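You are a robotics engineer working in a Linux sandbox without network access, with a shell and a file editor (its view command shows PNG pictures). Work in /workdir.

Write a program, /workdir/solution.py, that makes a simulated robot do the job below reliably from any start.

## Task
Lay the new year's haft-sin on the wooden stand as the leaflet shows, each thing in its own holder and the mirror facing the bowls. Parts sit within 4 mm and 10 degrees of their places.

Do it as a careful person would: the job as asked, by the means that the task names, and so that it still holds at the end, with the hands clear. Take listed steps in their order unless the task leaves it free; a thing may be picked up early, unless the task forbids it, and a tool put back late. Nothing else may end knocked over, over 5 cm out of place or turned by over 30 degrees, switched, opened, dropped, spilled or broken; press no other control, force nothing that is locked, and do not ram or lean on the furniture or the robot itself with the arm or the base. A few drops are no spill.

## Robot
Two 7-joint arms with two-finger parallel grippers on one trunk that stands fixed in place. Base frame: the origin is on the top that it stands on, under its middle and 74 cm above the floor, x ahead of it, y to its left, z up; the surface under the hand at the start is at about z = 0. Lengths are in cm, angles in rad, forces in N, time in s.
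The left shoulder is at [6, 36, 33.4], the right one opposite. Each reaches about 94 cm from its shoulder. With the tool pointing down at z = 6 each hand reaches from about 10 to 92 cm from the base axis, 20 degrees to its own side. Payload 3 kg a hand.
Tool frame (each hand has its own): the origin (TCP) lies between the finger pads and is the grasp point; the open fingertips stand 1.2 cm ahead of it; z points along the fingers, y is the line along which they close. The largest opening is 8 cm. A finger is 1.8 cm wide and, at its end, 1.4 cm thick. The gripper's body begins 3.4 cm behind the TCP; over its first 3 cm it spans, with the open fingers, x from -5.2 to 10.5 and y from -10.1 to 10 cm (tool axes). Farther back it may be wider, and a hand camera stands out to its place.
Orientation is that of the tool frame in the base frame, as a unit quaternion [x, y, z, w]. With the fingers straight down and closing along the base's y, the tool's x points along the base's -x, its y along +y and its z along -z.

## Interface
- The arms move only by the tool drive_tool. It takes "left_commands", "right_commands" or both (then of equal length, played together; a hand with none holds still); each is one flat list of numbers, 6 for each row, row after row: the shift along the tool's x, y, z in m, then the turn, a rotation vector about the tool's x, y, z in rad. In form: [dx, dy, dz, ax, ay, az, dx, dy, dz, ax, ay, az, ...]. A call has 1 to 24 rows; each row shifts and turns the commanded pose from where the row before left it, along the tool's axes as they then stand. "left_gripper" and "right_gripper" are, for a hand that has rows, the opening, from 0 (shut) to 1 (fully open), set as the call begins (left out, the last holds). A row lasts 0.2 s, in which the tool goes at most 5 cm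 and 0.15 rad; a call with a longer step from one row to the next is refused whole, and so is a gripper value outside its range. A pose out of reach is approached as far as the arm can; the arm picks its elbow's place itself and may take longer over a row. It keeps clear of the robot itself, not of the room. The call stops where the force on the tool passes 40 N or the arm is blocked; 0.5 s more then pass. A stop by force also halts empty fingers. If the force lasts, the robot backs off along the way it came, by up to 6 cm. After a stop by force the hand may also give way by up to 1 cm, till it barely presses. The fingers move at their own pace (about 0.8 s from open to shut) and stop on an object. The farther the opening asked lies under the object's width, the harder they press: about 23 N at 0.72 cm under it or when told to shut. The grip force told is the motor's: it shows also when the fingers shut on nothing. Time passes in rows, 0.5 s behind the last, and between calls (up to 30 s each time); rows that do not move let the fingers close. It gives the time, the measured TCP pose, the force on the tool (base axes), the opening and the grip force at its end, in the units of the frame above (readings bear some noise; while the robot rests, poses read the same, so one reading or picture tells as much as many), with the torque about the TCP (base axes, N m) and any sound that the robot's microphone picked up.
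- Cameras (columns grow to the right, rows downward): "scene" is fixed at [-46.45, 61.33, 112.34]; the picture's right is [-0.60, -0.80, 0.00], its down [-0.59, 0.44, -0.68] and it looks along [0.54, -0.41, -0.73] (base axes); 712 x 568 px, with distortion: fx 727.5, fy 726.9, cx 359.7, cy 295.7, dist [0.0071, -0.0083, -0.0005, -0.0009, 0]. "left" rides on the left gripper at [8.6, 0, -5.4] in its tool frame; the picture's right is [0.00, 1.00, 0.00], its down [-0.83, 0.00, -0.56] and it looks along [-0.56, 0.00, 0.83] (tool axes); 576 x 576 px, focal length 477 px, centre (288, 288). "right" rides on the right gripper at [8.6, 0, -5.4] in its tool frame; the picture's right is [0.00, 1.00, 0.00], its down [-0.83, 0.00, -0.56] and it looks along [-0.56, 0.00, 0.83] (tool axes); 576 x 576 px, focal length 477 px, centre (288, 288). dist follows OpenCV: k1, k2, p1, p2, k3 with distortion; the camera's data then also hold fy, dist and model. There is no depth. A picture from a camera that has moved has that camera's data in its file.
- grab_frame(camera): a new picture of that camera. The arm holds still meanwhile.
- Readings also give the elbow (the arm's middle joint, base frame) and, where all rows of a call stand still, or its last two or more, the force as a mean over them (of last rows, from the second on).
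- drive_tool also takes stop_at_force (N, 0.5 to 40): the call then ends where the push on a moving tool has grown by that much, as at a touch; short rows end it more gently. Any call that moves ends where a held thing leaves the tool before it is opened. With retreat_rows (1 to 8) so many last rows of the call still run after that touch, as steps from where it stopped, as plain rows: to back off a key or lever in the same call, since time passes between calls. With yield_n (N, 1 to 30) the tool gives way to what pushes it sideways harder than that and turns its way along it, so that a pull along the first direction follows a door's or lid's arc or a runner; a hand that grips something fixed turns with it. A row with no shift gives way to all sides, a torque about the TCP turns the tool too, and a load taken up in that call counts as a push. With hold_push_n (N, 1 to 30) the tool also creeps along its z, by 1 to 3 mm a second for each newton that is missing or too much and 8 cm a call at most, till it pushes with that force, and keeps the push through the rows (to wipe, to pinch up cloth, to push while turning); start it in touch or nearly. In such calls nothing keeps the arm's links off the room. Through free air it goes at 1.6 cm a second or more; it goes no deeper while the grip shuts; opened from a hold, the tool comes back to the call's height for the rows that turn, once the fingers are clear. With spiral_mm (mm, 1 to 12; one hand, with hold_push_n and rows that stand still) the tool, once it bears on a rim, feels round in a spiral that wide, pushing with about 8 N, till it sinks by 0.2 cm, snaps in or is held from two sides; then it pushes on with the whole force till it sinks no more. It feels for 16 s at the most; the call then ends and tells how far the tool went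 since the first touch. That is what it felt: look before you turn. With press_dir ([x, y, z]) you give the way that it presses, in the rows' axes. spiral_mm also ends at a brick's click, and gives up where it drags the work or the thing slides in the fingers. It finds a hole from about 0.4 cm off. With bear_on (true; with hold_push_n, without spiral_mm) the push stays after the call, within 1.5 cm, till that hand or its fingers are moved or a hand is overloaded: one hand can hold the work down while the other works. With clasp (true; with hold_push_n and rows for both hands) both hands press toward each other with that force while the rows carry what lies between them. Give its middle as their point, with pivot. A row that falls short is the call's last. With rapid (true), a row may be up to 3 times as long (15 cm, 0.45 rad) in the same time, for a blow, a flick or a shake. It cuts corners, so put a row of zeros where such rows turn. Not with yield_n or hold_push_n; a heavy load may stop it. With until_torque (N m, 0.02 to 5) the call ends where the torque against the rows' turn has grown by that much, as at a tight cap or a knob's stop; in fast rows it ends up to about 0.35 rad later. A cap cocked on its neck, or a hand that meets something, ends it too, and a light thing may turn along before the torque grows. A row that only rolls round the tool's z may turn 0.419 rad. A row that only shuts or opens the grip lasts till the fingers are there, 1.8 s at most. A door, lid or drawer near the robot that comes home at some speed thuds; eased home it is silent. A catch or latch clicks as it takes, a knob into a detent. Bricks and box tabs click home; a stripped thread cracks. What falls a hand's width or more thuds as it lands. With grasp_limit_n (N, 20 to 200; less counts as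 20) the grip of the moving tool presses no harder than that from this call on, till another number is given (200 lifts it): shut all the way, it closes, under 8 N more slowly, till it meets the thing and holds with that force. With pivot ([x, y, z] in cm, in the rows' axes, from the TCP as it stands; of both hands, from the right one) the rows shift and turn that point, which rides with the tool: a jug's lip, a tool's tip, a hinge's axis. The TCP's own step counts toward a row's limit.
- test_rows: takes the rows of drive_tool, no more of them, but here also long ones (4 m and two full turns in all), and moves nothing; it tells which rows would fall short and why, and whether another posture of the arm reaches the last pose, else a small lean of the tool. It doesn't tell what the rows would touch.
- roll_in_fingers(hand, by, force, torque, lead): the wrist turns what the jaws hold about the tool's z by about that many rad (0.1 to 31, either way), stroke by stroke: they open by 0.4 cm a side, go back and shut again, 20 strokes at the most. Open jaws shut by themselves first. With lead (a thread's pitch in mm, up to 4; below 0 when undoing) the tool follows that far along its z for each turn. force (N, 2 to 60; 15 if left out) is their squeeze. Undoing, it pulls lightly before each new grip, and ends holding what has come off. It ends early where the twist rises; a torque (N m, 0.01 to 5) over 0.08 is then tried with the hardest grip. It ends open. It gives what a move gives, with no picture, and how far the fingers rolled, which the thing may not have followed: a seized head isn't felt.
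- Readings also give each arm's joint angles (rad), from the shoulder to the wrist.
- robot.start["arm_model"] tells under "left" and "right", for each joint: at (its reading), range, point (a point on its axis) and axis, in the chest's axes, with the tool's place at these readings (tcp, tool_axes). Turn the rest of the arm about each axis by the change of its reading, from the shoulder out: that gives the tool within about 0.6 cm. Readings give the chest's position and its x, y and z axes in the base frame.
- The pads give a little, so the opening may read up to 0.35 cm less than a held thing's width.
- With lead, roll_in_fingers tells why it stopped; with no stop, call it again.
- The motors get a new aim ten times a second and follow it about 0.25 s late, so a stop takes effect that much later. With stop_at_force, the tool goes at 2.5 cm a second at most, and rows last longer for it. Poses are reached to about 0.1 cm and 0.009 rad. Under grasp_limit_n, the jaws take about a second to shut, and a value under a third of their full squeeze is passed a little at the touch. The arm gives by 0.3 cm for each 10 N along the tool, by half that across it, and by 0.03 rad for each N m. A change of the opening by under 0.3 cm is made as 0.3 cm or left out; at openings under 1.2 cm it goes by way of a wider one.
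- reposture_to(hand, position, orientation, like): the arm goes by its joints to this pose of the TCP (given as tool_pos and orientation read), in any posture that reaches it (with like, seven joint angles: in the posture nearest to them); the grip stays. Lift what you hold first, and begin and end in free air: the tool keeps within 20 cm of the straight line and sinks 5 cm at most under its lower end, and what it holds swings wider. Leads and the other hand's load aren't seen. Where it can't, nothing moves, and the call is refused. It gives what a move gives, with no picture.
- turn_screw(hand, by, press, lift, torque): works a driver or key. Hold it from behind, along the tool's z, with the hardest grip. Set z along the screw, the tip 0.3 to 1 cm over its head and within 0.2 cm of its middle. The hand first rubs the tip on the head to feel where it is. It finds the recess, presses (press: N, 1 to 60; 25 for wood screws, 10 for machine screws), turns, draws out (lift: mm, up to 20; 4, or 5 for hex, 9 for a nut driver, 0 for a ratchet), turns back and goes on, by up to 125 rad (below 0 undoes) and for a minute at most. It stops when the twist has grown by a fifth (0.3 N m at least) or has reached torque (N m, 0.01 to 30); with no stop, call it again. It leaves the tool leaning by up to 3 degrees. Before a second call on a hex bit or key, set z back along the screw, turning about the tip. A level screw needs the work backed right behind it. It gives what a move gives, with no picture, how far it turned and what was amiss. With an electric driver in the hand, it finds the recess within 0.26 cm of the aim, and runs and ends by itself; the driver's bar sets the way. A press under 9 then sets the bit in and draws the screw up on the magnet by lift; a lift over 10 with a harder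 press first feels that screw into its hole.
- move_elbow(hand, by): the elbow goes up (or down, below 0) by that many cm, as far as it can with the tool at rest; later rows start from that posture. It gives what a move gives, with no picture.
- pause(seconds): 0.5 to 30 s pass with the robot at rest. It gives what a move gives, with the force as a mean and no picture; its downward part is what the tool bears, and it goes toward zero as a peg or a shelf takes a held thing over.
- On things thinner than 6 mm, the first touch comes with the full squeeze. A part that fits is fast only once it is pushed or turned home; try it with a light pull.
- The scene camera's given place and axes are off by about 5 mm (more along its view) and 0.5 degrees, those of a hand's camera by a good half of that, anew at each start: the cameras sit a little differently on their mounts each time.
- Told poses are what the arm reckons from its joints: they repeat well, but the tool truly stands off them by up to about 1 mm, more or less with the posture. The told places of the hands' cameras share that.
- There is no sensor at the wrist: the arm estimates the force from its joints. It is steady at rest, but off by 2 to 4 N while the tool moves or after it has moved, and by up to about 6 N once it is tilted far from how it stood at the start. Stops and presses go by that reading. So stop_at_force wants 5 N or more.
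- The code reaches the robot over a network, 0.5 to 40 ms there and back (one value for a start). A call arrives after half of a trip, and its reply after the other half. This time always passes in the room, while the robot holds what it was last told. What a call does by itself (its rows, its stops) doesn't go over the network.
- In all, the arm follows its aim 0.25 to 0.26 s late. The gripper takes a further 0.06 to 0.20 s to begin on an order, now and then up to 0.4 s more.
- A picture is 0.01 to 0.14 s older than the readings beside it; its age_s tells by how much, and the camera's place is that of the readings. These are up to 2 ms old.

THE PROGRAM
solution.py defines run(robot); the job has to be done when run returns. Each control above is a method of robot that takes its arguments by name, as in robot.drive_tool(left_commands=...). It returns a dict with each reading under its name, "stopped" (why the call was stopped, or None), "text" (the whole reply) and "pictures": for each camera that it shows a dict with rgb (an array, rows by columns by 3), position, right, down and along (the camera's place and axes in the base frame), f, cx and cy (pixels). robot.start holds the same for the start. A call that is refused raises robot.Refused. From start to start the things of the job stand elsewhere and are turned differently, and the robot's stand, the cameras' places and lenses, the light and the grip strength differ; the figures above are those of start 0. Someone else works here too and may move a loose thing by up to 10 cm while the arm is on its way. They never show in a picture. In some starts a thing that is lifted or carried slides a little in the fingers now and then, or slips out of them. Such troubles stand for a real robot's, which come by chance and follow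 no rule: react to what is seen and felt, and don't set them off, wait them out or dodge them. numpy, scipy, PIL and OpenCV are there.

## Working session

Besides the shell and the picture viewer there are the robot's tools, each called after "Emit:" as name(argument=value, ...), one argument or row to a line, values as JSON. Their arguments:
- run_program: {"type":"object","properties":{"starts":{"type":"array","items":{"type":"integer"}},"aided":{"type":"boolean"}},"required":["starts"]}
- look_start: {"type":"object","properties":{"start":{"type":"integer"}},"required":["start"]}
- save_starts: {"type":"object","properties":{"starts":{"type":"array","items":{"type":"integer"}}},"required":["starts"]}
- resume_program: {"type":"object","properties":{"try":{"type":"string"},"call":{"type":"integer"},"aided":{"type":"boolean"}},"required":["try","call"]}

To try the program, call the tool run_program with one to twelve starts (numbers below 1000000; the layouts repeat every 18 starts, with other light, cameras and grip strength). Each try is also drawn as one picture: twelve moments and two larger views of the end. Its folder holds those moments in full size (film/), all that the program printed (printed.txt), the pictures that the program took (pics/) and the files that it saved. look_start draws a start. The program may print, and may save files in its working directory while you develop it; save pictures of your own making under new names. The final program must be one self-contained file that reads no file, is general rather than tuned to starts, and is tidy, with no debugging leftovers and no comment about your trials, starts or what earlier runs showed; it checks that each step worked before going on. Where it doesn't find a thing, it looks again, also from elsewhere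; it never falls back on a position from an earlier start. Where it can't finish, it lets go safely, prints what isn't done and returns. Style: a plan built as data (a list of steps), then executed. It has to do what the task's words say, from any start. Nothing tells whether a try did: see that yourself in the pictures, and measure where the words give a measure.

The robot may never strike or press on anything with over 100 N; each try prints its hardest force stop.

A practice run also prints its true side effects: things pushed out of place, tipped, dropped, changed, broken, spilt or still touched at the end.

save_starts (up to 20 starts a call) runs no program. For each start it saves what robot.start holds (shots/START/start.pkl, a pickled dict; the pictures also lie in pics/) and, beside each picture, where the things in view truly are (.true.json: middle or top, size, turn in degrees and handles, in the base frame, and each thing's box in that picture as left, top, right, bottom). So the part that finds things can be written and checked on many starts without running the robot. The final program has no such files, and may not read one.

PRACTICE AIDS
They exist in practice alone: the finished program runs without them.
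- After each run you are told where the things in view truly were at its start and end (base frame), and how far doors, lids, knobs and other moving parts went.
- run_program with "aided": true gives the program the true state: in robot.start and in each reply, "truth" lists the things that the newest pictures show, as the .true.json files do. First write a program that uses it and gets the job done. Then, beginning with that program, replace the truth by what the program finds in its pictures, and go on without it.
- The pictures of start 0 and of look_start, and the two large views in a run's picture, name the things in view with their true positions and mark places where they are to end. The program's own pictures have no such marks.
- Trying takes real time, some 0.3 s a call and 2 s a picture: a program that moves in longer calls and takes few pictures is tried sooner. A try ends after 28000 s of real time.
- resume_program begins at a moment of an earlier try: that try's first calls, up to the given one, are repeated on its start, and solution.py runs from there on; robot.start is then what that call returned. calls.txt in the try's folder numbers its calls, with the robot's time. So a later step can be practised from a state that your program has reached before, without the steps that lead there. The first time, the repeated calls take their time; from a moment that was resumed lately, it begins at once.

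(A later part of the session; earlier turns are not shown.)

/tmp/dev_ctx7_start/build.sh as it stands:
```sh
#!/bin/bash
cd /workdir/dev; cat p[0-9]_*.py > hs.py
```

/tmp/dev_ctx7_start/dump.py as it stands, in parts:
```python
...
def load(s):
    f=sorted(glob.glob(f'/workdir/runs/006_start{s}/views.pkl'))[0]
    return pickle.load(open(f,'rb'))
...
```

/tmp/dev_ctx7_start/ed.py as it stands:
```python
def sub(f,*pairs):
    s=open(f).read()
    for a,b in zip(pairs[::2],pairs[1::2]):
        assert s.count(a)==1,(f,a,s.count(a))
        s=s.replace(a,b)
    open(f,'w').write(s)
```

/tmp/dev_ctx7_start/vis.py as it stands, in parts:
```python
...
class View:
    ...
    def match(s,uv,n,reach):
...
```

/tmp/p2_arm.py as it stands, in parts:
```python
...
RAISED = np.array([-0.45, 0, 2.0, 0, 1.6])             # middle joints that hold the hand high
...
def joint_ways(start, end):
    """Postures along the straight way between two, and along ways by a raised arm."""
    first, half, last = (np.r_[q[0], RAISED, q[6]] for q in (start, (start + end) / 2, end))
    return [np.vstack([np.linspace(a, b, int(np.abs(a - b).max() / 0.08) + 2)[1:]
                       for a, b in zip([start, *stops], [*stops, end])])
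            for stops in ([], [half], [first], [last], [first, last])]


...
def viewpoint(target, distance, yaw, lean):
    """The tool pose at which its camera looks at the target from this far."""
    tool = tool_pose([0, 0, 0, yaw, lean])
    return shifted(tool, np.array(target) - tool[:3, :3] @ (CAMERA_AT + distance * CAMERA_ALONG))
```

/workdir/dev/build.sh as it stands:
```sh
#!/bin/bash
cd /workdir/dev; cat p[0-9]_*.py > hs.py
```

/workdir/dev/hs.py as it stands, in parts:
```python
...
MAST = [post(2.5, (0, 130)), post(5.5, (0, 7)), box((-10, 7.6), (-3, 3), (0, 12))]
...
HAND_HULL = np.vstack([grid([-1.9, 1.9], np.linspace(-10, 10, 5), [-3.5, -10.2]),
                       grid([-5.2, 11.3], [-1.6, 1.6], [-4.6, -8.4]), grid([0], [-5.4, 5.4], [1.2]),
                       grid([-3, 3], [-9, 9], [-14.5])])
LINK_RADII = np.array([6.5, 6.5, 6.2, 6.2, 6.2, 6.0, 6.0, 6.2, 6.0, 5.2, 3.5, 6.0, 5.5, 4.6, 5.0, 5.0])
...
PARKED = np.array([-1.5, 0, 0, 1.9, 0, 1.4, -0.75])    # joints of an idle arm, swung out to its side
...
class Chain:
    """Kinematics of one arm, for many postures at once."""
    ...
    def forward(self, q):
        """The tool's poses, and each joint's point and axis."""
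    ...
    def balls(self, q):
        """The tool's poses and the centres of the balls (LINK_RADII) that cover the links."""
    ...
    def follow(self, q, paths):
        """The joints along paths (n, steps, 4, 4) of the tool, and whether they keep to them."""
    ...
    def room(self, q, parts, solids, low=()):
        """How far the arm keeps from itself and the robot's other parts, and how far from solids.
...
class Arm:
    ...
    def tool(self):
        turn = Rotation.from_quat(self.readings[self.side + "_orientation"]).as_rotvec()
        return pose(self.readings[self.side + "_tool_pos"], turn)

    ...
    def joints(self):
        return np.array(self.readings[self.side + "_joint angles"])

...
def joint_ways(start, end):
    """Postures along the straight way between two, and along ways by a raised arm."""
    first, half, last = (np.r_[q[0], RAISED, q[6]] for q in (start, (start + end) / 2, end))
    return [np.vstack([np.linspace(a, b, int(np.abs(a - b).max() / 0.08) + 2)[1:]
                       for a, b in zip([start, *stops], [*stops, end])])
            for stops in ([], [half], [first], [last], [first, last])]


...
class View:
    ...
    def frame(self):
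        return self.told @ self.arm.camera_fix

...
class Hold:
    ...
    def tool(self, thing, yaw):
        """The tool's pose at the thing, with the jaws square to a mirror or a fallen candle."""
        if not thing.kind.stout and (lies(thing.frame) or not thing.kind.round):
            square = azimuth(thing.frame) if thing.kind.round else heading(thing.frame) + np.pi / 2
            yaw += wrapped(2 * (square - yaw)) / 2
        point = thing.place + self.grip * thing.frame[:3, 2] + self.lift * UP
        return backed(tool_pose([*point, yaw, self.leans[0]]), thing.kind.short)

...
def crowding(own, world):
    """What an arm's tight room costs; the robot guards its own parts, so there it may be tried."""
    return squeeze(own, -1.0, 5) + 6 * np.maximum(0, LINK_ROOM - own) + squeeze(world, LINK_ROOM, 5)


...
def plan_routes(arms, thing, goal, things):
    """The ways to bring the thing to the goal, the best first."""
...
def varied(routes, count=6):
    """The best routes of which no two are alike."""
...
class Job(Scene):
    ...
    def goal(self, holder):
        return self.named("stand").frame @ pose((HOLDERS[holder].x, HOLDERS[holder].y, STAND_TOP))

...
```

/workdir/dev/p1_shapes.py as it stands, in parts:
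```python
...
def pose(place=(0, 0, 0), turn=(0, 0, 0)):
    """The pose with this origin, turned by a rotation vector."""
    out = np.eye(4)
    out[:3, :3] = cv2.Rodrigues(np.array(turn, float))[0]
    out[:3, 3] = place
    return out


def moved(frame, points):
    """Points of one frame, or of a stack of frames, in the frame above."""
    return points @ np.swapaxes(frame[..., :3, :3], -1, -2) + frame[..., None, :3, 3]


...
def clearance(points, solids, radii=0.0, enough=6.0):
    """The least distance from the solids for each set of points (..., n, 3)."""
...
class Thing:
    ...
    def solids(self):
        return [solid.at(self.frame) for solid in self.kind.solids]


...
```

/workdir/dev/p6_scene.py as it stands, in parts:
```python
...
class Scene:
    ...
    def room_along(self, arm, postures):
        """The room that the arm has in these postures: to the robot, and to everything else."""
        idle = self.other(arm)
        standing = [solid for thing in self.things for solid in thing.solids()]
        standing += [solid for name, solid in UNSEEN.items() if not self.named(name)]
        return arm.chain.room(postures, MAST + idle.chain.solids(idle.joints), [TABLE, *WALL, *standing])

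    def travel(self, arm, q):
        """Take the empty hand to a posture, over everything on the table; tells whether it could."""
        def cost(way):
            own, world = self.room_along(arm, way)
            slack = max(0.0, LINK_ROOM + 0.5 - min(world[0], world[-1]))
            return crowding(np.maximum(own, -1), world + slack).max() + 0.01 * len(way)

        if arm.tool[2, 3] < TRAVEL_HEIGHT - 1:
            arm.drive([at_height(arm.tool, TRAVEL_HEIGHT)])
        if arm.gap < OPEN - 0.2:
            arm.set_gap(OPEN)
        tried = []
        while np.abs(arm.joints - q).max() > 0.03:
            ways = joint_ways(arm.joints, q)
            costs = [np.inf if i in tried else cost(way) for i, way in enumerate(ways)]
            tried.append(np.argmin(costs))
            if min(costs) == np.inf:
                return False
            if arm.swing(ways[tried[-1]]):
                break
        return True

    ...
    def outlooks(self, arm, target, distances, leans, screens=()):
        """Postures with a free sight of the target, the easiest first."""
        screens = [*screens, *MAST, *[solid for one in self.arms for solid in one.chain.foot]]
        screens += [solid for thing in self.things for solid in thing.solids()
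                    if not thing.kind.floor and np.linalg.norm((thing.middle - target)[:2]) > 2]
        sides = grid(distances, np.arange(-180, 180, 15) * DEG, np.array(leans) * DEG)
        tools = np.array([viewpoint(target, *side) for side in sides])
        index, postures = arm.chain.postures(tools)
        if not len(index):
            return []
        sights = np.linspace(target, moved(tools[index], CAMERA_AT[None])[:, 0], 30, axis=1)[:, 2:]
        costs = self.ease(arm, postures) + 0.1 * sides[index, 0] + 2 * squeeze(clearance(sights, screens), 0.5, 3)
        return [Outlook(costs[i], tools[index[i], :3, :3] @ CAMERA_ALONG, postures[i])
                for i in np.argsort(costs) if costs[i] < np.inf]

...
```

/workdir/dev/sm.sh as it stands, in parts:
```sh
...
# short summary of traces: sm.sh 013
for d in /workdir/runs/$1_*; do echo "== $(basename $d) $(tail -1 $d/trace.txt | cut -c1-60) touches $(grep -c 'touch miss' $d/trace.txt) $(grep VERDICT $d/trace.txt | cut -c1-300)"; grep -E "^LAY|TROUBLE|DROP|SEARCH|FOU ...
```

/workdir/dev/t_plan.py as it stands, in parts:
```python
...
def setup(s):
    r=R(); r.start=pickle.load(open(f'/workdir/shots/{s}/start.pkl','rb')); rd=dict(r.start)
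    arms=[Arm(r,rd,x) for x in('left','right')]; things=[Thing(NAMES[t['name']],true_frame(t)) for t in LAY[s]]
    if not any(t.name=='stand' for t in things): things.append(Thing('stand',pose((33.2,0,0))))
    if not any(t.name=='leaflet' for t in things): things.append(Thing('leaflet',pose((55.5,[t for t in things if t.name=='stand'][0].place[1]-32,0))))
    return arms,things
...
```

```bash
cd /workdir/dev; export OMP_NUM_THREADS=1 OPENBLAS_NUM_THREADS=1; ./build.sh; head -30 t_park.py; cat > t_ref.py <<'E'
from devlib import *
import re
st=pickle.load(open('/workdir/shots/0/start.pkl','rb')); C={s:Chain(st,s) for s in('left','right')}
seen=[]
for f in sorted(glob.glob('/workdir/runs/02[5-9]*/trace.txt')+glob.glob('/workdir/runs/0[3-9]*/trace.txt')):
    for l in open(f):
        m=re.match(r"   NO TRAVEL (\w+) \[(.+?)\] \[(.+?)\]",l)
        if m:
            s=m[1]; a,b=(np.array(x.split(),float) for x in (m[2],m[3]))
            if np.allclose(b,PARKED): b=a
            if any(s==t and abs(b-q).max()<.25 for t,q in seen): continue
            seen.append((s,b)); c=C[s]; tool,cen=c.balls(b[None]); o=C['left' if s=='right' else 'right']
            d=[clearance(cen[0,i:i+1][None],MAST,LINK_RADII[i])[0] for i in range(16)]
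            print(f.split('/')[3][9:],s[0],b,'tcp',tool[0,:3,3].round(),'elb',c.forward(b[None])[1][0,3].round(),'own %.1f'%c.room(b[None],MAST+o.solids(PARKED),[])[0][0],'mast %.1f'%min(d),np.argmin(d),'hand-mast %.1f'%clearance(moved(tool,HAND_HULL),MAST)[0])
E
python t_ref.py
```

```text
from t_plan import *
from multiprocessing import Pool
def go(a):
    s,parked=a
    arms,things=setup(s); stand=[t for t in things if t.name=='stand'][0]; out=[]; cs=[]
    if parked:
        for arm in arms: arm.parked=np.array(parked)
    for step in PLAN:
        c=[t for t in things if t.name==step['thing'] and not t.holder]
        if not c: continue
        h=HOLDERS[step['holder']]; goal=stand.frame@pose((h.x,h.y,STAND_TOP)); th=min(c,key=lambda t:np.linalg.norm(t.place-goal[:3,3]))
        rs=plan_routes(arms,th,goal,things)
        if rs: cs.append(rs[0].cost)
        else:
            t0=time.time(); d=next(detours(arms,th,goal,things),None)
            out.append(f'{s}:{th.name[:4]}({th.place[0]:.0f},{th.place[1]:.0f})'+(f'>{"" if d[0] is th else d[0].name[:4]}({d[1][0,3]:.0f},{d[1][1,3]:.0f})' if d else '**FAIL')+f'{time.time()-t0:.0f}s')
            if d: d[0].frame=d[1]
        th.frame=goal; th.holder=step['holder']
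    return out,cs
if __name__=='__main__':
  for parked in eval(sys.argv[1]):
    t0=time.time()
    with Pool(2) as p: R=p.map(go,[(s,parked) for s in (eval(sys.argv[2]) if len(sys.argv)>2 else range(18))],1)
    print(parked,'%.0fs'%(time.time()-t0),'mean cost %.2f'%np.mean(sum([r[1] for r in R],[])),*sum([r[0] for r in R],[]),flush=True)
13 r [ 0.43 -0.95  1.41  2.35  1.01  1.26  1.53] tcp [-13.   7.  24.] elb [-20. -39.  53.] own 6.0 mast 6.0 0 hand-mast 6.0
13 r [ 0.28 -1.28  1.38  2.27  1.23  1.53  1.66] tcp [-12.  10.  24.] elb [-25. -36.  44.] own 6.0 mast 6.0 0 hand-mast 6.0
13 r [ 0.69 -0.7   1.24  2.29  0.71  1.21  1.55] tcp [-18.   6.  31.] elb [-13. -42.  59.] own 6.0 mast 6.0 0 hand-mast 6.0
13 r [ 1.07 -0.25  0.93  2.48  0.27  0.83  1.8 ] tcp [-13.   5.  25.] elb [ -1. -35.  65.] own 3.5 mast 3.5 12 hand-mast 6.0
13 r [ 0.25 -1.23  1.18  1.88  1.11  1.82  1.65] tcp [-23.  10.  39.] elb [-24. -36.  47.] own 6.0 mast 6.0 0 hand-mast 6.0
13 r [ 0.07 -1.43  1.24  2.01  1.29  1.8   1.93] tcp [-14.  14.  31.] elb [-25. -30.  40.] own 6.0 mast 6.0 0 hand-mast 6.0
13 r [ 0.54 -0.97  1.19  2.02  0.88  1.6   1.53] tcp [-23.   5.  40.] elb [-19. -42.  54.] own 6.0 mast 6.0 0 hand-mast 6.0
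13 r [ 0.72 -0.37  1.25  2.24  0.4   1.06  2.01] tcp [-17.   9.  31.] elb [ -6. -36.  64.] own 6.0 mast 6.0 0 hand-mast 6.0
13 r [ 1.83  0.    0.12  2.12 -0.    1.01 -3.55] tcp [-14.  14.  31.] elb [  3. -28.  65.] own 3.5 mast 3.5 8 hand-mast 6.0
13 r [ 1.54 -0.33  0.55  2.43  0.2   1.    1.69] tcp [-17.   2.  31.] elb [  2. -39.  66.] own 6.0 mast 6.0 0 hand-mast 6.0
15 r [-0.89  0.94  1.59  2.19 -1.02  1.23 -3.23] tcp [51. -9. 23.] elb [ 28. -51.  52.] own 6.0 mast 6.0 0 hand-mast 6.0
15 r [ 0.99 -0.62  1.05  2.19  0.55  1.34  1.55] tcp [-23.   1.  38.] elb [ -8. -45.  62.] own 6.0 mast 6.0 0 hand-mast 6.0
15 r [ 1.21 -0.46  0.63  2.23  0.55  1.28  1.63] tcp [-15.   5.  42.] elb [ -1. -42.  65.] own 1.8 mast 1.8 12 hand-mast 6.0
15 r [ 1.69  0.13  0.33  1.77 -0.04  1.25 -3.47] tcp [-19.  18.  39.] elb [  2. -25.  64.] own 1.5 mast 1.5 8 hand-mast 6.0
15 r [ 1.63 -0.41  0.27  2.26  0.39  1.29  1.51] tcp [-14.   3.  42.] elb [  4. -41.  66.] own 0.4 mast 0.4 12 hand-mast 4.3
15 l [ 0.01 -1.32  1.27  2.09  1.2   1.7   1.78] tcp [ -5. -15.  31.] elb [-24.  28.  44.] own 4.6 mast 4.6 12 hand-mast 6.0
15 l [-0.19 -1.39  1.11  1.77  1.28  1.97  1.86] tcp [ -9. -19.  39.] elb [-22.  23.  43.] own 5.0 mast 6.0 0 hand-mast 6.0
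15 l [ 0.29 -1.04  1.18  2.02  0.93  1.65  1.54] tcp [-14. -11.  39.] elb [-21.  36.  52.] own 6.0 mast 6.0 0 hand-mast 6.0
15 l [ 0.44 -0.79  1.25  2.29  0.79  1.27  1.55] tcp [-8. -9. 31.] elb [-16.  38.  57.] own 2.7 mast 2.7 12 hand-mast 4.8
15 l [ 0.73 -0.7   1.05  2.19  0.6   1.38  1.53] tcp [-14.  -6.  39.] elb [-12.  42.  60.] own 6.0 mast 6.0 0 hand-mast 6.0
15 l [ 1.33 -0.54  0.62  2.35  0.32  1.27  1.52] tcp [-14.  -1.  39.] elb [-1. 45. 64.] own 5.6 mast 5.9 12 hand-mast 5.6
15 l [ 2.78  1.66 -2.24  1.76  1.53  2.25  1.82] tcp [ -9. -19.  39.] elb [-22.  19.  36.] own 5.1 mast 6.0 0 hand-mast 6.0
15 l [ 1.53 -0.42  0.38  2.54  0.18  1.    1.52] tcp [-8. -3. 31.] elb [ 3. 42. 65.] own 0.9 mast 0.9 12 hand-mast 1.2
15 l [ 1.08 -0.41  0.79  2.43  0.33  1.03  1.65] tcp [-9. -6. 31.] elb [-3. 40. 65.] own 0.8 mast 0.8 12 hand-mast 3.1
9 l [-0.24  1.08  1.86  2.39 -1.67  1.93 -0.98] tcp [30. -7. 30.] elb [34. 35. 50.] own 5.4 mast 5.4 11 hand-mast 6.0
9 r [ 0.91  0.87  0.04  0.8  -0.05  1.68 -0.12] tcp [50. 22. 30.] elb [ 24. -13.  47.] own 6.0 mast 6.0 0 hand-mast 6.0
9 r [0.86 0.79 0.01 0.94 0.11 1.58 0.58] tcp [51. 21. 30.] elb [ 24. -15.  50.] own 6.0 mast 6.0 0 hand-mast 6.0
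```

```bash
cd /workdir/dev; grep -n -v "^   v" ../runs/025_start9/trace.txt | grep -B6 -A28 -m1 "refused" | cut -c1-200; grep -n -B3 -A3 "refused" ../runs/025_start14/trace.txt ../runs/026_start12/trace.txt | cut -c1-220 | head -30
```

```text
65:  route yellow egg ('left', array([  2.8 , -21.4 ,   9.52,  76.  , -48.  ]), array([ 34.68,  -6.53,   9.52, 184.  , -48.  ]), np.float64(24.0), 2.6, 0.0) cpu 35
67:  held [-1.81  0.    2.26] gap 4.12
70:   touch miss [ 0.03 -0.    0.08] gap 4.12 True
72:  sits True yellow egg off [0.05 0.13 0.  ] tilt 1.0 q1.00
73:LAY blue egg left cup t 425.9 call 290
74:   NO TRAVEL left [-0.24  1.08  1.86  2.39 -1.67  1.93 -0.98] [-1.5   0.    0.    1.9   0.    1.4  -0.75]
75:  TROUBLE the right arm refused a move: it found no way there; nothing moved t 436.4 call 295
76:  TROUBLE the right arm refused a move: it found no way there; nothing moved t 436.4 call 296
77:  TROUBLE the right arm refused a move: it found no way there; nothing moved t 437.2 call 298
78:  TROUBLE the right arm refused a move: it found no way there; nothing moved t 438.0 call 300
79:  TROUBLE the right arm refused a move: it found no way there; nothing moved t 438.8 call 302
80:   NO TRAVEL right [ 0.87 -0.38  0.03  1.93  0.    1.6  -0.13] [ 0.91  0.87  0.04  0.8  -0.05  1.68 -0.12]
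81:   NO TRAVEL left [-0.24  1.08  1.86  2.39 -1.67  1.93 -0.98] [-1.5   0.    0.    1.9   0.    1.4  -0.75]
82:  TROUBLE the right arm refused a move: it found no way there; nothing moved t 438.8 call 303
83:  TROUBLE the right arm refused a move: it found no way there; nothing moved t 439.7 call 305
84:  TROUBLE the right arm refused a move: it found no way there; nothing moved t 440.5 call 307
85:  TROUBLE the right arm refused a move: it found no way there; nothing moved t 441.2 call 309
86:  TROUBLE the right arm refused a move: it found no way there; nothing moved t 442.0 call 311
87:   NO TRAVEL right [ 0.85 -0.37  0.04  1.93  0.01  1.6  -0.06] [ 0.9   0.87  0.03  0.79 -0.04  1.69 -0.05]
88:   NO TRAVEL left [-0.24  1.08  1.86  2.39 -1.67  1.93 -0.98] [-1.5   0.    0.    1.9   0.    1.4  -0.75]
89:  TROUBLE the right arm refused a move: it found no way there; nothing moved t 442.0 call 312
90:  TROUBLE the right arm refused a move: it found no way there; nothing moved t 442.9 call 314
91:  TROUBLE the right arm refused a move: it found no way there; nothing moved t 444.1 call 316
92:  TROUBLE the right arm refused a move: it found no way there; nothing moved t 445.2 call 318
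93:  TROUBLE the right arm refused a move: it found no way there; nothing moved t 445.9 call 320
94:   NO TRAVEL right [ 0.83 -0.37  0.03  1.93  0.02  1.6   0.57] [0.86 0.79 0.01 0.94 0.11 1.58 0.58]
95:   NO TRAVEL left [-0.24  1.08  1.86  2.39 -1.67  1.93 -0.98] [-1.5   0.    0.    1.9   0.    1.4  -0.75]
96:  TROUBLE the right arm refused a move: it found no way there; nothing moved t 445.9 call 321
97:  TROUBLE the right arm refused a move: it found no way there; nothing moved t 446.9 call 323
98:  TROUBLE the right arm refused a move: it found no way there; nothing moved t 448.1 call 325
99:  TROUBLE the right arm refused a move: it found no way there; nothing moved t 449.2 call 327
100:  TROUBLE the right arm refused a move: it found no way there; nothing moved t 450.0 call 329
101:   NO TRAVEL right [ 0.89 -0.38  0.01  1.93  0.    1.6  -0.12] [ 0.91  0.87  0.04  0.8  -0.05  1.68 -0.12]
102:   NO TRAVEL left [-0.24  1.08  1.86  2.39 -1.67  1.93 -0.98] [-1.5   0.    0.    1.9   0.    1.4  -0.75]
103:  TROUBLE the right arm refused a move: it found no way there; nothing moved t 450.0 call 330
../runs/025_start14/trace.txt-9-   v[19, 18] sight_in_hand mirror q1.00 a0.81 change [-0.24 -0.01 -0.   -0.17 -0.44 -0.55] tilt 0.7 err [-0.03  0.17 -0.04] truetilt 0
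../runs/025_start14/trace.txt-10-   v[19, 18] sight_in_hand mirror q1.00 a0.78 change [-0.26 -0.04 -0.03 -0.   -0.65 -0.8 ] tilt 0.7 err [-0.04  0.17 -0.07] truetilt 0
../runs/025_start14/trace.txt-11-   touch miss [ 0.03 -0.02  0.08] gap 0.8 True
../runs/025_start14/trace.txt:12:  TROUBLE the right arm refused a move: it found no way there; nothing moved t 142.9 call 101
../runs/025_start14/trace.txt-13-   v[20] sits mirror q0.90 a0.80 change [ 0.03 -0.18  0.   -0.53  0.09  0.  ] tilt 0.5 err [-0.01 -0.07  0.  ] truetilt 0
../runs/025_start14/trace.txt-14-  sits True mirror off [ 0.03 -0.18 -0.  ] tilt 0.5 q0.90
../runs/025_start14/trace.txt-15-LAY candle left socket t 155.8 call 109
--
../runs/026_start12/trace.txt-166-   v69 stand a0.44 [-0.03 -0.   -0.  ]
../runs/026_start12/trace.txt-167-   v[69] sight_in_hand sumac q1.00 a0.86 change [ 0.1  -0.01 -0.06 -0.    1.09 -0.  ] tilt 0.7 err [ 0.08 -0.03 -0.09] truetilt 0
../runs/026_start12/trace.txt-168-   touch miss [ 0.05 -0.    0.58] gap 5.43 True
../runs/026_start12/trace.txt:169:  TROUBLE the left arm refused a move: it found no way there; nothing moved t 696.5 call 454
../runs/026_start12/trace.txt:170:  TROUBLE the left arm refused a move: it found no way there; nothing moved t 698.9 call 456
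../runs/026_start12/trace.txt-171-  watch True [(0, 27)]
../runs/026_start12/trace.txt-172-   v71 stand a0.44 [-0.02 -0.05 -0.02]
../runs/026_start12/trace.txt-173-   v70 stand a0.78 [ 0.08 -0.24 -0.07]
```

```bash
cd /workdir/dev; export OMP_NUM_THREADS=1 OPENBLAS_NUM_THREADS=1; head -22 t_plan.py; cat > mk_post.py <<'E'
# postures at the ends of routes, with the things as they then stand
from t_plan import *
from multiprocessing import Pool
import copy
def go(s):
    arms,things=setup(s); stand=[t for t in things if t.name=='stand'][0]; out=[]
    for step in PLAN:
        c=[t for t in things if t.name==step['thing'] and not t.holder]
        if not c: continue
        h=HOLDERS[step['holder']]; goal=stand.frame@pose((h.x,h.y,STAND_TOP)); th=min(c,key=lambda t:np.linalg.norm(t.place-goal[:3,3]))
        rs=varied(plan_routes(arms,th,goal,things),3); before=copy.deepcopy(things)
        th.frame=goal; th.holder=step['holder']
        for k,r in enumerate(rs):
            q=r.arm.chain.follow(r.joints[None],r.path[None])[0][0,-1]
            out+=[(s,th.name,k,'to',r.arm.side,r.joints,before),(s,th.name,k,'from',r.arm.side,q,copy.deepcopy(things))]
    return out
if __name__=='__main__':
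    with Pool(2) as p: R=sum(p.map(go,range(18),1),[])
    pickle.dump(R,open('post.pkl','wb')); print(len(R))
E
time python mk_post.py
```

```text
from devlib import *
LAY=pickle.load(open('lay.pkl','rb'))
class R: pass
def setup(s):
    r=R(); r.start=pickle.load(open(f'/workdir/shots/{s}/start.pkl','rb')); rd=dict(r.start)
    arms=[Arm(r,rd,x) for x in('left','right')]; things=[Thing(NAMES[t['name']],true_frame(t)) for t in LAY[s]]
    if not any(t.name=='stand' for t in things): things.append(Thing('stand',pose((33.2,0,0))))
    if not any(t.name=='leaflet' for t in things): things.append(Thing('leaflet',pose((55.5,[t for t in things if t.name=='stand'][0].place[1]-32,0))))
    return arms,things
if __name__=='__main__':
  for s in map(int,sys.argv[1:]):
    arms,things=setup(s); stand=[t for t in things if t.name=='stand'][0]; out=[]; t0=time.process_time()
    for step in PLAN:
        c=[t for t in things if t.name==step['thing'] and not t.holder]
        if not c: continue
        h=HOLDERS[step['holder']]; goal=stand.frame@pose((h.x,h.y,STAND_TOP)); th=min(c,key=lambda t:np.linalg.norm(t.place-goal[:3,3]))
        rs=plan_routes(arms,th,goal,things)
        if rs: r=rs[0]; out.append(f'{th.name[:3]} {r.arm.side[0]}{r.carry[0,4]/DEG:.0f} h{r.carry[0,2]:.0f} c{r.cost:.0f}')
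        else: out.append(f'**{th.name} {th.place[:2]}')
        th.frame=goal; th.holder=step['holder']
    print(s,'%.0fs'%(time.process_time()-t0),' | '.join(out),flush=True)
1218
real	3m11.617s
user	6m2.491s
sys	0m3.878s
```

```bash
cd /workdir/dev; export OMP_NUM_THREADS=1 OPENBLAS_NUM_THREADS=1; cat > t_post.py <<'E'
from t_plan import *
P=pickle.load(open('post.pkl','rb')); cache={}; bad=0; t0=time.time()
class Fake(Scene):
    def __init__(s,arms,things): s.arms,s.things=arms,things
for s,name,k,way,side,q,things in P:
    if s not in cache: cache[s]=setup(s)[0]
    arms=cache[s]; arm=arms[side=='right']; sc=Fake(arms,things)
    for a in arms: a.readings[a.side+'_joint angles']=PARKED
    a,b=(PARKED,q) if way=='to' else (q,PARKED)
    arm.readings[side+'_joint angles']=a; arm.readings[side+'_tool_pos']=[0,0,40]; arm.readings[side+'_finger_gap']=8
    arm.swing=lambda w:True
    if not sc.travel(arm,b):
        bad+=1; rooms=[[x.min().round(1) for x in sc.room_along(arm,w)] for w in joint_ways(a,b)[:5]]
        print(s,name,k,way,side,q,np.array(rooms).T.tolist(),np.array(sc.room_along(arm,q[None])).T)
print(bad,len(P),time.time()-t0)
E
python t_post.py | cut -c1-220 | tail -30
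```

```text
3 wheatgrass 0 from left [-0.61  0.79  2.18  2.82 -1.27  1.97 -0.35] [[0.2, -0.4, -0.9, 0.1, -0.9], [-0.2, 0.2, -0.0, 0.2, -0.0]] [[-2.48  6.  ]]
5 coins 0 from right [-0.5   0.8   2.04  2.44 -1.02  1.81 -3.59] [[5.6, 5.5, 4.8, 5.3, 4.8], [0.6, 0.0, -0.1, 0.6, -0.1]] [[3.6 6. ]]
6 oleaster 0 from left [-1.35  0.88  2.52  2.91 -1.28  0.93 -1.58] [[6.0, 6.0, 6.0, 6.0, 6.0], [0.7, 0.3, -0.3, 0.4, -0.3]] [[6. 6.]]
7 samanu 0 to right [-0.15  1.19  1.78  2.33 -0.98  1.07 -3.58] [[4.0, 4.0, 4.0, 4.0, 4.0], [-4.5, -0.8, -2.0, -0.1, -0.1]] [[3.97 6.  ]]
7 samanu 1 to right [-0.2   1.04  1.78  2.37 -0.88  0.94 -3.57] [[3.7, 3.7, 3.7, 3.7, 3.7], [-4.1, -0.3, -1.4, -0.2, -0.2]] [[3.65 6.  ]]
7 samanu 2 to right [-0.05  0.98  1.78  2.25 -0.9   1.16 -3.56] [[0.9, 0.9, 0.9, 0.9, 0.9], [-3.5, 0.9, -1.1, 1.0, 1.0]] [[0.85 6.  ]]
7 coins 0 from left [-0.44  0.93  2.03  2.46 -1.1   1.9  -3.59] [[5.8, 5.5, 4.9, 5.5, 4.9], [-0.1, 0.5, 0.3, 0.2, 0.3]] [[4.15 6.  ]]
8 oleaster 2 to right [-0.46  1.18  1.83  2.44 -0.95  1.04 -3.57] [[6.0, 6.0, 6.0, 6.0, 6.0], [-2.0, -0.0, -0.1, 0.3, 0.3]] [[6. 6.]]
10 samanu 1 from right [-0.26  1.13  1.97  2.39 -1.24  2.08 -3.58] [[5.5, 5.1, 4.3, 5.2, 4.3], [-0.2, -0.0, -0.4, 0.8, -0.4]] [[3.89 6.  ]]
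14 coins 2 from left [-1.35  1.48  2.    2.98 -0.89  1.06 -0.57] [[6.0, 6.0, 6.0, 6.0, 6.0], [-1.3, 0.2, 0.3, 0.1, 0.3]] [[6. 6.]]
10 1218 58.92132616043091
```

```bash
cd /workdir/dev; export OMP_NUM_THREADS=1 OPENBLAS_NUM_THREADS=1; cat > t_post2.py <<'E'
from t_plan import *
P=pickle.load(open('post.pkl','rb'))
BAD={(3,'wheatgrass',0,'from'),(5,'coins',0,'from'),(6,'oleaster',0,'from'),(7,'samanu',0,'to'),(7,'samanu',1,'to'),(7,'samanu',2,'to'),(7,'coins',0,'from'),(8,'oleaster',2,'to'),(10,'samanu',1,'from'),(14,'coins',2,'from')}
class Fake(Scene):
    def __init__(s,arms,things): s.arms,s.things=arms,things
def line(*qs): return np.vstack([np.linspace(a,b,int(np.abs(a-b).max()/.08)+2)[1:] for a,b in zip(qs,qs[1:])])
rng=np.random.default_rng(0)
for s,name,k,way,side,q,things in P:
    if (s,name,k,way) not in BAD: continue
    arms=setup(s)[0]; arm=arms[side=='right']; sc=Fake(arms,things)
    for a in arms: a.readings[a.side+'_joint angles']=PARKED
    def ok(w):
        own,world=sc.room_along(arm,w); return np.isfinite(crowding(np.maximum(own,-1),world).max())
    first=np.r_[q[0],RAISED,q[6]]
    A=[ok(line(q,np.where(rng.random(7)<.5,q,first),first,PARKED)) for _ in range(30)]
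    B=[ok(line(q,np.where(rng.random(7)<.5,q,PARKED),PARKED)) for _ in range(30)]
    C=[ok(line(q,np.where(np.isin(np.arange(7),j),first,q),first,PARKED)) for j in ([1],[2],[3],[1,3],[1,4,5],[4,5])]
    D=[ok(line(q,np.where(np.isin(np.arange(7),j),PARKED,q),PARKED)) for j in ([1],[2],[3],[1,3],[1,4,5],[4,5])]
    print(s,name,k,way,sum(A),sum(B),np.array(C)*1,np.array(D)*1)
E
python t_post2.py
```

```text
3 wheatgrass 0 from 12 16 [1 0 1 1 1 0] [1 0 0 1 0 0]
5 coins 0 from 15 13 [1 0 1 1 1 0] [1 0 0 1 1 1]
6 oleaster 0 from 3 7 [0 0 0 0 0 1] [0 0 0 0 1 1]
7 samanu 0 to 10 6 [1 0 1 1 1 1] [1 0 0 0 1 0]
7 samanu 1 to 15 3 [1 0 1 1 1 1] [1 0 0 0 1 0]
7 samanu 2 to 15 9 [1 0 1 1 1 1] [1 0 0 0 1 0]
7 coins 0 from 20 8 [1 0 1 1 1 0] [1 0 0 1 1 1]
8 oleaster 2 to 17 3 [1 0 1 1 1 0] [1 0 0 0 1 0]
10 samanu 1 from 9 12 [1 0 1 1 1 1] [1 0 0 1 1 0]
14 coins 2 from 11 6 [1 0 0 1 1 1] [0 0 0 0 1 1]
```

```bash
cd /workdir/dev; export OMP_NUM_THREADS=1 OPENBLAS_NUM_THREADS=1; python - <<'E'
from ed import sub
sub('p2_arm.py','''    """Postures along the straight way between two, and along ways by a raised arm."""
    first, half, last = (np.r_[q[0], RAISED, q[6]] for q in (start, (start + end) / 2, end))
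    return [np.vstack([np.linspace(a, b, int(np.abs(a - b).max() / 0.08) + 2)[1:]
                       for a, b in zip([start, *stops], [*stops, end])])
            for stops in ([], [half], [first], [last], [first, last])]
''','''    """Postures along ways between two: straight, by a raised arm, and with shoulder or wrist raised first."""
    first, half, last = (np.r_[q[0], RAISED, q[6]] for q in (start, (start + end) / 2, end))
    leading = [np.isin(np.arange(7), joints) for joints in ([], [1], [4, 5], [1, 4, 5])]
    roundabout = [[np.where(out, first, start), first, last, np.where(back, last, end)]
                  for out, back in product(leading, leading)]
    return [np.vstack([np.linspace(a, b, int(np.abs(a - b).max() / 0.08) + 2)[1:]
                       for a, b in zip([start, *stops], [*stops, end]) if np.any(a != b)])
            for stops in [[], [half], [first], [last], *roundabout]]
''')
sub('p6_scene.py','''            costs = [np.inf if i in tried else cost(way) for i, way in enumerate(ways)]
            tried.append(np.argmin(costs))
            if min(costs) == np.inf:
                return False
''','''            for count in (5, len(ways)):
                costs = [np.inf if i in tried else cost(way) for i, way in enumerate(ways[:count])]
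                if min(costs) < np.inf:
                    break
            tried.append(np.argmin(costs))
            if min(costs) == np.inf or len(tried) > 4:
                return False
''','''        tools = np.array([viewpoint(target, *side) for side in sides])
        index, postures = arm.chain.postures(tools)
''','''        tools = np.array([viewpoint(target, *side) for side in sides])
        index, postures = arm.chain.postures(tools)
        index, postures = (part[tools[index, 0, 3] > -2] for part in (index, postures))      # not behind the mast
''')
E
./build.sh; python t_post.py | cut -c1-220 | tail -30
```

```text
0 1218 65.29380774497986
```

```bash
cd /workdir/dev; for d in ../runs/02[1245]_*; do grep -E "^LAY|DROP|no longer|FOUND|DEADEND|VERDICT" $d/trace.txt | awk -v d=$(basename $d) '/^LAY/{if($2!="inspect")l=$2" "$3;next}/VERDICT/{if(p)print d,$1,$2;next}{p=1;print d,l,":",$0}' | cut -c1-150 | head -7; done
```

```text
022_start0 candle right :    DROP at [41.6, 49.37, 14.84]
022_start0 candle right :   FOUND [41.64 49.44  6.15] tilt 1 err [ 0.14  0.04 -0.22] truetilt 0
022_start0 garlic back :    DROP at [31.31, 0.35, 16.81]
022_start0 garlic back :   FOUND [14.37 -4.11  2.72] tilt 3 err [ 0.27 -0.21  1.97] truetilt 60
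022_start0 garlic back :   FOUND [14.36 -4.11  2.65] tilt 0 err [ 0.26 -0.21  1.9 ] truetilt 60
022_start0 VERDICT BAD
022_start7 candle left :   TROUBLE the candle is no longer in the fingers t 191.1 call 127
022_start7 candle left :   FOUND [36.27 18.53  2.8 ] tilt 90 err [-0.03 -0.07  0.29] truetilt 90
022_start7 VERDICT BAD
024_start0 mirror slot :   FOUND [40.83 10.08 10.1 ] tilt 2 az -178 q0.99 a0.71 err [-0.07  0.08  0.  ] truetilt 2 v 29
024_start0 VERDICT ok
024_start10 coins third :    DROP at [40.74, -59.57, 12.5]
024_start10 coins third :   FOUND [ 38.48 -58.71   2.33] tilt 59 az 160 q1.00 a0.70 err [-0.12 -0.01  1.94] truetilt 60 v 100
024_start10 coins third :   FOUND [57.07 -0.02  2.05] tilt 0 az 0 q1.00 a0.71 err [-0.03 -0.02  0.  ] truetilt 0 v 107
024_start10 VERDICT ok
024_start11 mirror slot :   FOUND [ 41.46 -19.9   10.1 ] tilt 2 az -2 q1.00 a0.75 err [-0.04  0.1   0.  ] truetilt 2 v 27
024_start11 VERDICT ok
024_start7 mirror slot :    DROP at [44.84, 35.87, 20.93]
024_start7 mirror slot :   FOUND [44.76 35.88  9.1 ] tilt 0 az 0 q0.77 a0.73 err [-0.04 -0.02  0.  ] truetilt 0 v 26
024_start7 coins third :   FOUND [ 22.6  -35.33   2.05] tilt 0 az 0 q1.00 a0.78 err [-0.   -0.03  0.  ] truetilt 0 v 135
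024_start7 VERDICT ok
024_start8 mirror slot :    DROP at [44.1, 13.98, 21.26]
024_start8 mirror slot :   FOUND [44.13 13.97  9.1 ] tilt 0 az 0 q0.98 a0.73 err [ 0.03 -0.03  0.  ] truetilt 0 v 26
024_start8 yellow egg :   TROUBLE DEADEND no arm can bring the yellow egg to its place
024_start8 VERDICT BAD
024_start9 yellow egg :   TROUBLE DEADEND no arm can bring the yellow egg to its place
024_start9 VERDICT BAD
025_start13 garlic back :   FOUND [ 14.29 -16.31   2.85] tilt 0 az 0 q0.80 a0.56 err [-0.01 -0.01  0.  ] truetilt 0 v 134
025_start13 oleaster fourth :   FOUND [25.98  2.8   4.59] tilt 34 az 145 q1.00 a0.81 err [0.08 0.   1.12] truetilt 34 v 179
025_start13 VERDICT ok
025_start14 samanu second :   FOUND [55.36 37.65  1.95] tilt 0 az 0 q0.97 a0.75 err [-0.04  0.05  0.  ] truetilt 0 v 63
025_start14 VERDICT ok
025_start15 candle left :    DROP at [38.83, 15.0, 13.98]
025_start15 candle left :   FOUND [38.76 14.94  6.38] tilt 0 az 0 q0.97 a0.68 err [ 0.06 -0.06  0.  ] truetilt 0 v 34
025_start15 garlic back :   FOUND [ 26.77 -50.26   2.85] tilt 0 az 0 q0.97 a0.68 err [-0.03 -0.06  0.  ] truetilt 0 v 70
025_start15 garlic back :   FOUND [30.83  1.62  2.14] tilt 143 az 73 q0.51 a0.50 err [-0.67  0.92 -0.81] truetilt 86 v 117
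025_start15 garlic back :   TROUBLE DEADEND the garlic was not found
025_start15 VERDICT BAD
025_start8 mirror slot :    DROP at [44.11, 14.01, 20.86]
025_start8 mirror slot :   FOUND [44.14 13.88  9.1 ] tilt 0 az 0 q0.99 a0.72 err [ 0.04 -0.02  0.  ] truetilt 0 v 25
025_start8 garlic back :   FOUND [ 33.42 -10.43   5.44] tilt 32 az 172 q0.74 a0.51 err [0.02 0.37 1.86] truetilt 34 v 64
025_start8 garlic back :   FOUND [ 34.23 -11.87   4.55] tilt 19 az 67 q0.64 a0.44 err [ 0.13 -0.37  0.18] truetilt 17 v 98
025_start8 garlic back :    DROP at [34.17, -11.39, 12.72]
025_start8 garlic back :   FOUND [ 33.59 -14.46   4.64] tilt 79 az -110 q0.73 a0.65 err [-0.01  0.14  1.85] truetilt 75 v 113
025_start8 mirror slot :   FOUND [ 40.91 -20.    10.09] tilt 3 az 177 q0.96 a0.74 err [ 0.01 -0.    0.  ] truetilt 3 v 121
025_start9 blue egg :   FOUND [63.53  2.37  2.05] tilt 72 az 139 q1.00 a0.77 err [ 0.03 -0.03  1.06] truetilt 71 v 61
025_start9 blue egg :   FOUND [56.79  9.02  2.71] tilt 0 az 0 q0.88 a0.62 err [-0.01  0.02  0.  ] truetilt 0 v 68
025_start9 VERDICT ok
```

```bash
cd /workdir/dev; for s in 8 15; do echo == $s; grep -v -E "refused|NO TRAVEL| stand a|sight_in_hand|watch " ../runs/025_start$s/trace.txt | awk '/LAY garlic/{p=1}p' | cut -c1-175 | head -60; done
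```

```text
== 8
LAY garlic back left ring t 437.6 call 283
  route garlic ('right', array([  21.47,  -52.16,   15.85, -100.  ,  -48.  ]), array([ 34.53, -11.54,  15.85, 144.  , -48.  ]), np.float64(8.9), 3.4, 0.0) cpu 39
   v[49] pick garlic q0.98 a0.97 change [-0.02 -0.01  0.    0.    0.    0.  ] tilt 0.0 err [-0.01 -0.09  0.  ] truetilt 0
  held [-2.58  0.    2.28] gap 5.44
   touch miss [0.07 0.05 0.31] gap 5.44 True
   v[51] sits garlic q0.12 a0.13 change [-0.48  0.3   0.   -0.35 -0.17  0.  ] tilt 0.4 err [ 0.65 -0.44  1.4 ] truetilt 34
  sits False garlic off [-0.48  0.3  -0.  ] tilt 0.4 q0.12
   v[52, 53, 54] sits garlic q0.64 a0.51 change [-0.48  0.24  0.25 -1.01 -5.81 -0.  ] tilt 6.1 err [ 0.16 -0.2   1.66] truetilt 34
  sits False garlic off [-0.96  0.54  0.25] tilt 6.1 q0.64
LAY garlic back left ring t 505.9 call 325
  SEARCH ('garlic',) [ 34.53 -11.54   2.  ]
  FOUND [ 33.42 -10.43   5.44] tilt 32 az 172 q0.74 a0.51 err [0.02 0.37 1.86] truetilt 34 v 64
  route garlic ('left', array([ 33.39, -10.43,  12.67, 171.6 , -31.  ]), array([ 34.53, -11.54,  12.67, 264.  ,   1.17]), np.float64(7.2), 2.9, np.float64(0.0)) cpu 70
   v[66] pick garlic q0.56 a0.39 change [ 0.    0.04  0.   -0.    0.38 -3.15] tilt 32.5 err [-0.05 -0.07  1.86] truetilt 34
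  held [0.02 0.   2.95] gap 5.48
   touch miss [-0.04 -0.06  0.9 ] gap 5.48 True
   touch miss [-0.04  0.09  0.78] gap 5.48 True
   v[70] sits garlic q0.36 a0.33 change [-0.5  -0.43  0.    0.5  -0.09 -0.  ] tilt 0.5 err [-0.08 -0.46  0.6 ] truetilt 17
  sits False garlic off [-0.5  -0.43  0.  ] tilt 0.5 q0.36
   v[71, 72, 73] sits garlic q0.64 a0.49 change [ 0.11  0.38  0.2   2.03  1.65 -0.  ] tilt 3.0 err [ 0.04 -0.08  0.8 ] truetilt 17
  sits False garlic off [-0.39 -0.05  0.2 ] tilt 3.0 q0.64
LAY garlic back left ring t 671.1 call 420
  SEARCH ('garlic',) [ 34.53 -11.54   2.  ]
  FOUND [ 34.23 -11.87   4.55] tilt 19 az 67 q0.64 a0.44 err [ 0.13 -0.37  0.18] truetilt 17 v 98
  route garlic ('left', array([ 34.23, -11.86,  14.42,  67.4 , -21.  ]), array([ 34.53, -11.54,  14.42, -92.  ,  -1.8 ]), np.float64(10.1), 2.9, np.float64(0.0)) cpu 137
   v[100] pick garlic q0.64 a0.45 change [ 0.21 -0.02  0.    0.    0.12  0.65] tilt 18.9 err [0.03 0.1  0.18] truetilt 17
  held [-0.22  0.    3.12] gap 5.52
   DROP at [34.17, -11.39, 12.72]
  TROUBLE the left hand did not arrive: stopped in row 6 (left hand): the held thing left the tool; the commanded pose is now the measured one t 908.7 call 545
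LAY inspect t 911.2 call 547
  SEARCH ('garlic',) [ 34.17 -11.37   2.  ]
  FOUND [ 33.59 -14.46   4.64] tilt 79 az -110 q0.73 a0.65 err [-0.01  0.14  1.85] truetilt 75 v 113
   v[101, 102, 103] sits apple q1.00 a0.80 change [ 0.11 -0.06  0.    0.21  0.07  0.  ] tilt 0.2 err [-0.05  0.    0.  ] truetilt 0
  sits True apple off [ 0.11 -0.06  0.  ] tilt 0.2 q1.00
   v[101, 102, 103] sits candle q1.00 a0.74 change [-0.06 -0.    0.   -0.03 -0.15 -0.  ] tilt 0.2 err [-0.01 -0.03  0.  ] truetilt 0
  sits True candle off [-0.06 -0.    0.  ] tilt 0.2 q1.00
   v[101, 103] sits candle q1.00 a0.83 change [-0.04  0.02  0.   -0.1  -0.09  0.  ] tilt 0.1 err [-0.02 -0.01  0.  ] truetilt 0
  sits True candle off [-0.04  0.02  0.  ] tilt 0.1 q1.00
   v[101, 102, 103] sits wheatgrass q1.00 a0.59 change [ 0.02 -0.02  0.   -1.27  0.86  0.  ] tilt 1.5 err [0.05 0.05 0.  ] truetilt 0
  sits True wheatgrass off [ 0.02 -0.02  0.  ] tilt 1.5 q1.00
   v[101, 102, 103] sits mirror q0.66 a0.72 change [-0.39 -0.04  0.    0.17 -2.84  0.  ] tilt 2.8 err [-0.05 -0.07  0.01] truetilt 3
  sits False mirror off [-0.39 -0.04 -0.  ] tilt 2.8 q0.66
   v[114, 115, 116] sits mirror q0.91 a0.64 change [ 0.    0.01 -0.    0.    0.14 -0.  ] tilt 2.7 err [-0.05 -0.06  0.01] truetilt 3
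  sits False mirror off [-0.39 -0.03 -0.  ] tilt 2.7 q0.91
LAY mirror slot t 1042.3 call 617
  SEARCH ('mirror',) [ 40.85 -20.06   2.  ]
  FOUND [ 40.91 -20.    10.09] tilt 3 az 177 q0.96 a0.74 err [ 0.01 -0.    0.  ] truetilt 3 v 121
   v[122, 123, 124] sits mirror q0.86 a0.60 change [-0.45 -0.03 -0.01  0.13 -2.11  0.  ] tilt 2.1 err [-0.11 -0.06 -0.01] truetilt 3
  sits False mirror off [-0.45 -0.03 -0.01] tilt 2.1 q0.86
  route mirror ('right', array([ 41.36, -20.02,  20.2 ,  90.14,   0.  ]), array([ 41.24, -20.03,  20.2 ,  90.06,   0.  ]), np.float64(3.8), 14.2, 0.0) cpu 165
   v[126] pick mirror q0.33 a0.61 change [ 0.75  0.34 -0.    0.    1.36  1.21] tilt 1.4 err [ 0.45  1.19 -0.  ] truetilt 3
  TROUBLE the mirror is not under the hand t 1094.5 call 653
LAY inspect t 1094.5 call 653
  SEARCH ('mirror',) [ 40.42 -19.21   2.  ]
  FOUND [ 40.78 -19.98  10.09] tilt 2 az 176 q0.93 a0.65 err [-0.12  0.02  0.  ] truetilt 3 v 135
   v[127, 128, 129] sits apple q1.00 a0.85 change [ 0.11 -0.08  0.    0.17 -0.94 -0.  ] tilt 1.0 err [-0.04 -0.02  0.  ] truetilt 0
  sits True apple off [ 0.11 -0.08  0.  ] tilt 1.0 q1.00
   v[127, 128, 129, 130] sits candle q0.99 a0.69 change [-0.01 -0.03  0.   -0.2  -0.15  0.  ] tilt 0.2 err [ 0.03 -0.06  0.  ] truetilt 0
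  sits True candle off [-0.01 -0.03  0.  ] tilt 0.2 q0.99
   v[127, 128, 129, 130] sits candle q1.00 a0.76 change [-0.02  0.02  0.    0.08 -0.4   0.  ] tilt 0.4 err [ 0.   -0.01  0.  ] truetilt 0
== 15
LAY garlic back left ring t 482.1 call 316
  route garlic ('right', array([ 32.52, -46.44,  15.85, -20.  , -36.  ]), array([ 34.54,  -1.61,  15.85, 148.  , -36.  ]), np.float64(7.5), 3.4, 0.0) cpu 46
   v[56] pick garlic q0.00 a0.00 change [0. 0. 0. 0. 0. 0.] tilt 0.0 err [5.59 3.77 0.  ] truetilt 0
  TROUBLE the garlic is not under the hand t 500.3 call 328
LAY inspect t 500.3 call 328
  SEARCH ('garlic',) [ 32.39 -46.43   2.  ]
  FOUND [ 26.77 -50.26   2.85] tilt 0 az 0 q0.97 a0.68 err [-0.03 -0.06  0.  ] truetilt 0 v 70
   v[57, 58, 59, 60] sits mirror q0.78 a0.71 change [-0.02  0.05  0.    0.16 -0.27  0.  ] tilt 0.3 err [-0.01 -0.08  0.  ] truetilt 0
  sits True mirror off [-0.02  0.05  0.  ] tilt 0.3 q0.78
   v[71, 72, 73] sits mirror q1.00 a0.75 change [-0.03  0.02 -0.07 -0.22  0.29  0.  ] tilt 0.1 err [-0.04 -0.06 -0.07] truetilt 0
  sits True mirror off [-0.05  0.07 -0.07] tilt 0.1 q1.00
   v[57, 58, 59, 60] sits candle q1.00 a0.79 change [-0.01  0.04  0.   -0.15 -0.25  0.  ] tilt 0.3 err [-0.04 -0.09  0.  ] truetilt 0
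  sits True candle off [-0.01  0.04  0.  ] tilt 0.3 q1.00
   v[57, 58, 59, 60] sits wheatgrass q1.00 a0.71 change [ 0.09 -0.07 -0.   -1.42  1.26  0.  ] tilt 1.9 err [ 0.1  -0.08  0.  ] truetilt 0
  sits True wheatgrass off [ 0.09 -0.07  0.  ] tilt 1.9 q1.00
   v[57, 58, 59, 60] sits apple q1.00 a0.87 change [ 0.05 -0.22  0.    0.27 -0.61  0.  ] tilt 0.7 err [-0.06 -0.13  0.  ] truetilt 0
  sits True apple off [ 0.05 -0.22 -0.  ] tilt 0.7 q1.00
   v[57, 59, 60] sits candle q1.00 a0.86 change [-0.03 -0.01  0.   -0.01 -0.43  0.  ] tilt 0.4 err [ 0.01 -0.13  0.  ] truetilt 0
  sits True candle off [-0.03 -0.01  0.  ] tilt 0.4 q1.00
LAY garlic back left ring t 623.0 call 396
  route garlic ('right', array([ 26.77, -50.26,  15.9 , -60.  , -36.  ]), array([ 34.54,  -1.61,  15.9 , 144.  , -36.  ]), np.float64(8.3), 3.4, 0.0) cpu 76
   v[75] pick garlic q1.00 a0.92 change [0.   0.05 0.   0.   0.   0.  ] tilt 0.0 err [0.01 0.05 0.  ] truetilt 0
  held [-1.94  0.    2.78] gap 5.42
   touch miss [-0.09  0.08  0.53] gap 5.42 True
   touch miss [-0.03  0.11  0.49] gap 5.42 True
   v[79] sits garlic q0.00 a0.02 change [-0.25  0.15  0.   -0.03 -0.03  0.  ] tilt 0.0 err [ 2.79 -2.16  1.3 ] truetilt 86
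  sits False garlic off [-0.25  0.15  0.  ] tilt 0.0 q0.00
   v[80, 81, 82] sits garlic q0.00 a0.16 change [ 0.04  0.39 -0.12  1.43  5.6   0.  ] tilt 5.7 err [ 2.82 -1.77  1.19] truetilt 86
  sits False garlic off [-0.21  0.54 -0.12] tilt 5.7 q0.00
LAY garlic back left ring t 700.1 call 446
  SEARCH ('garlic',) [34.54 -1.61  2.  ]
  FOUND [30.83  1.62  2.14] tilt 143 az 73 q0.51 a0.50 err [-0.67  0.92 -0.81] truetilt 86 v 117
  MAKE WAY
  TROUBLE no arm can bring the garlic to its place t 1007.3 call 607
LAY inspect t 1007.3 call 607
  SEARCH ('garlic',) [30.83  1.62  2.  ]
  TROUBLE DEADEND the garlic was not found
VERDICT BAD [33.2, -10.0, 2.1] apple [ 0.1 -0.2  0. ] tilt 0 garlic [-3.   2.2 -1.3] tilt 86 yellow egg [14.1  2.4 -1.8] tilt 0 blue egg [ 13.9 -43.5  -1.8] tilt 0 samanu [ 4.
END t 2447.7 cpu 461 views 249 MB 283
```

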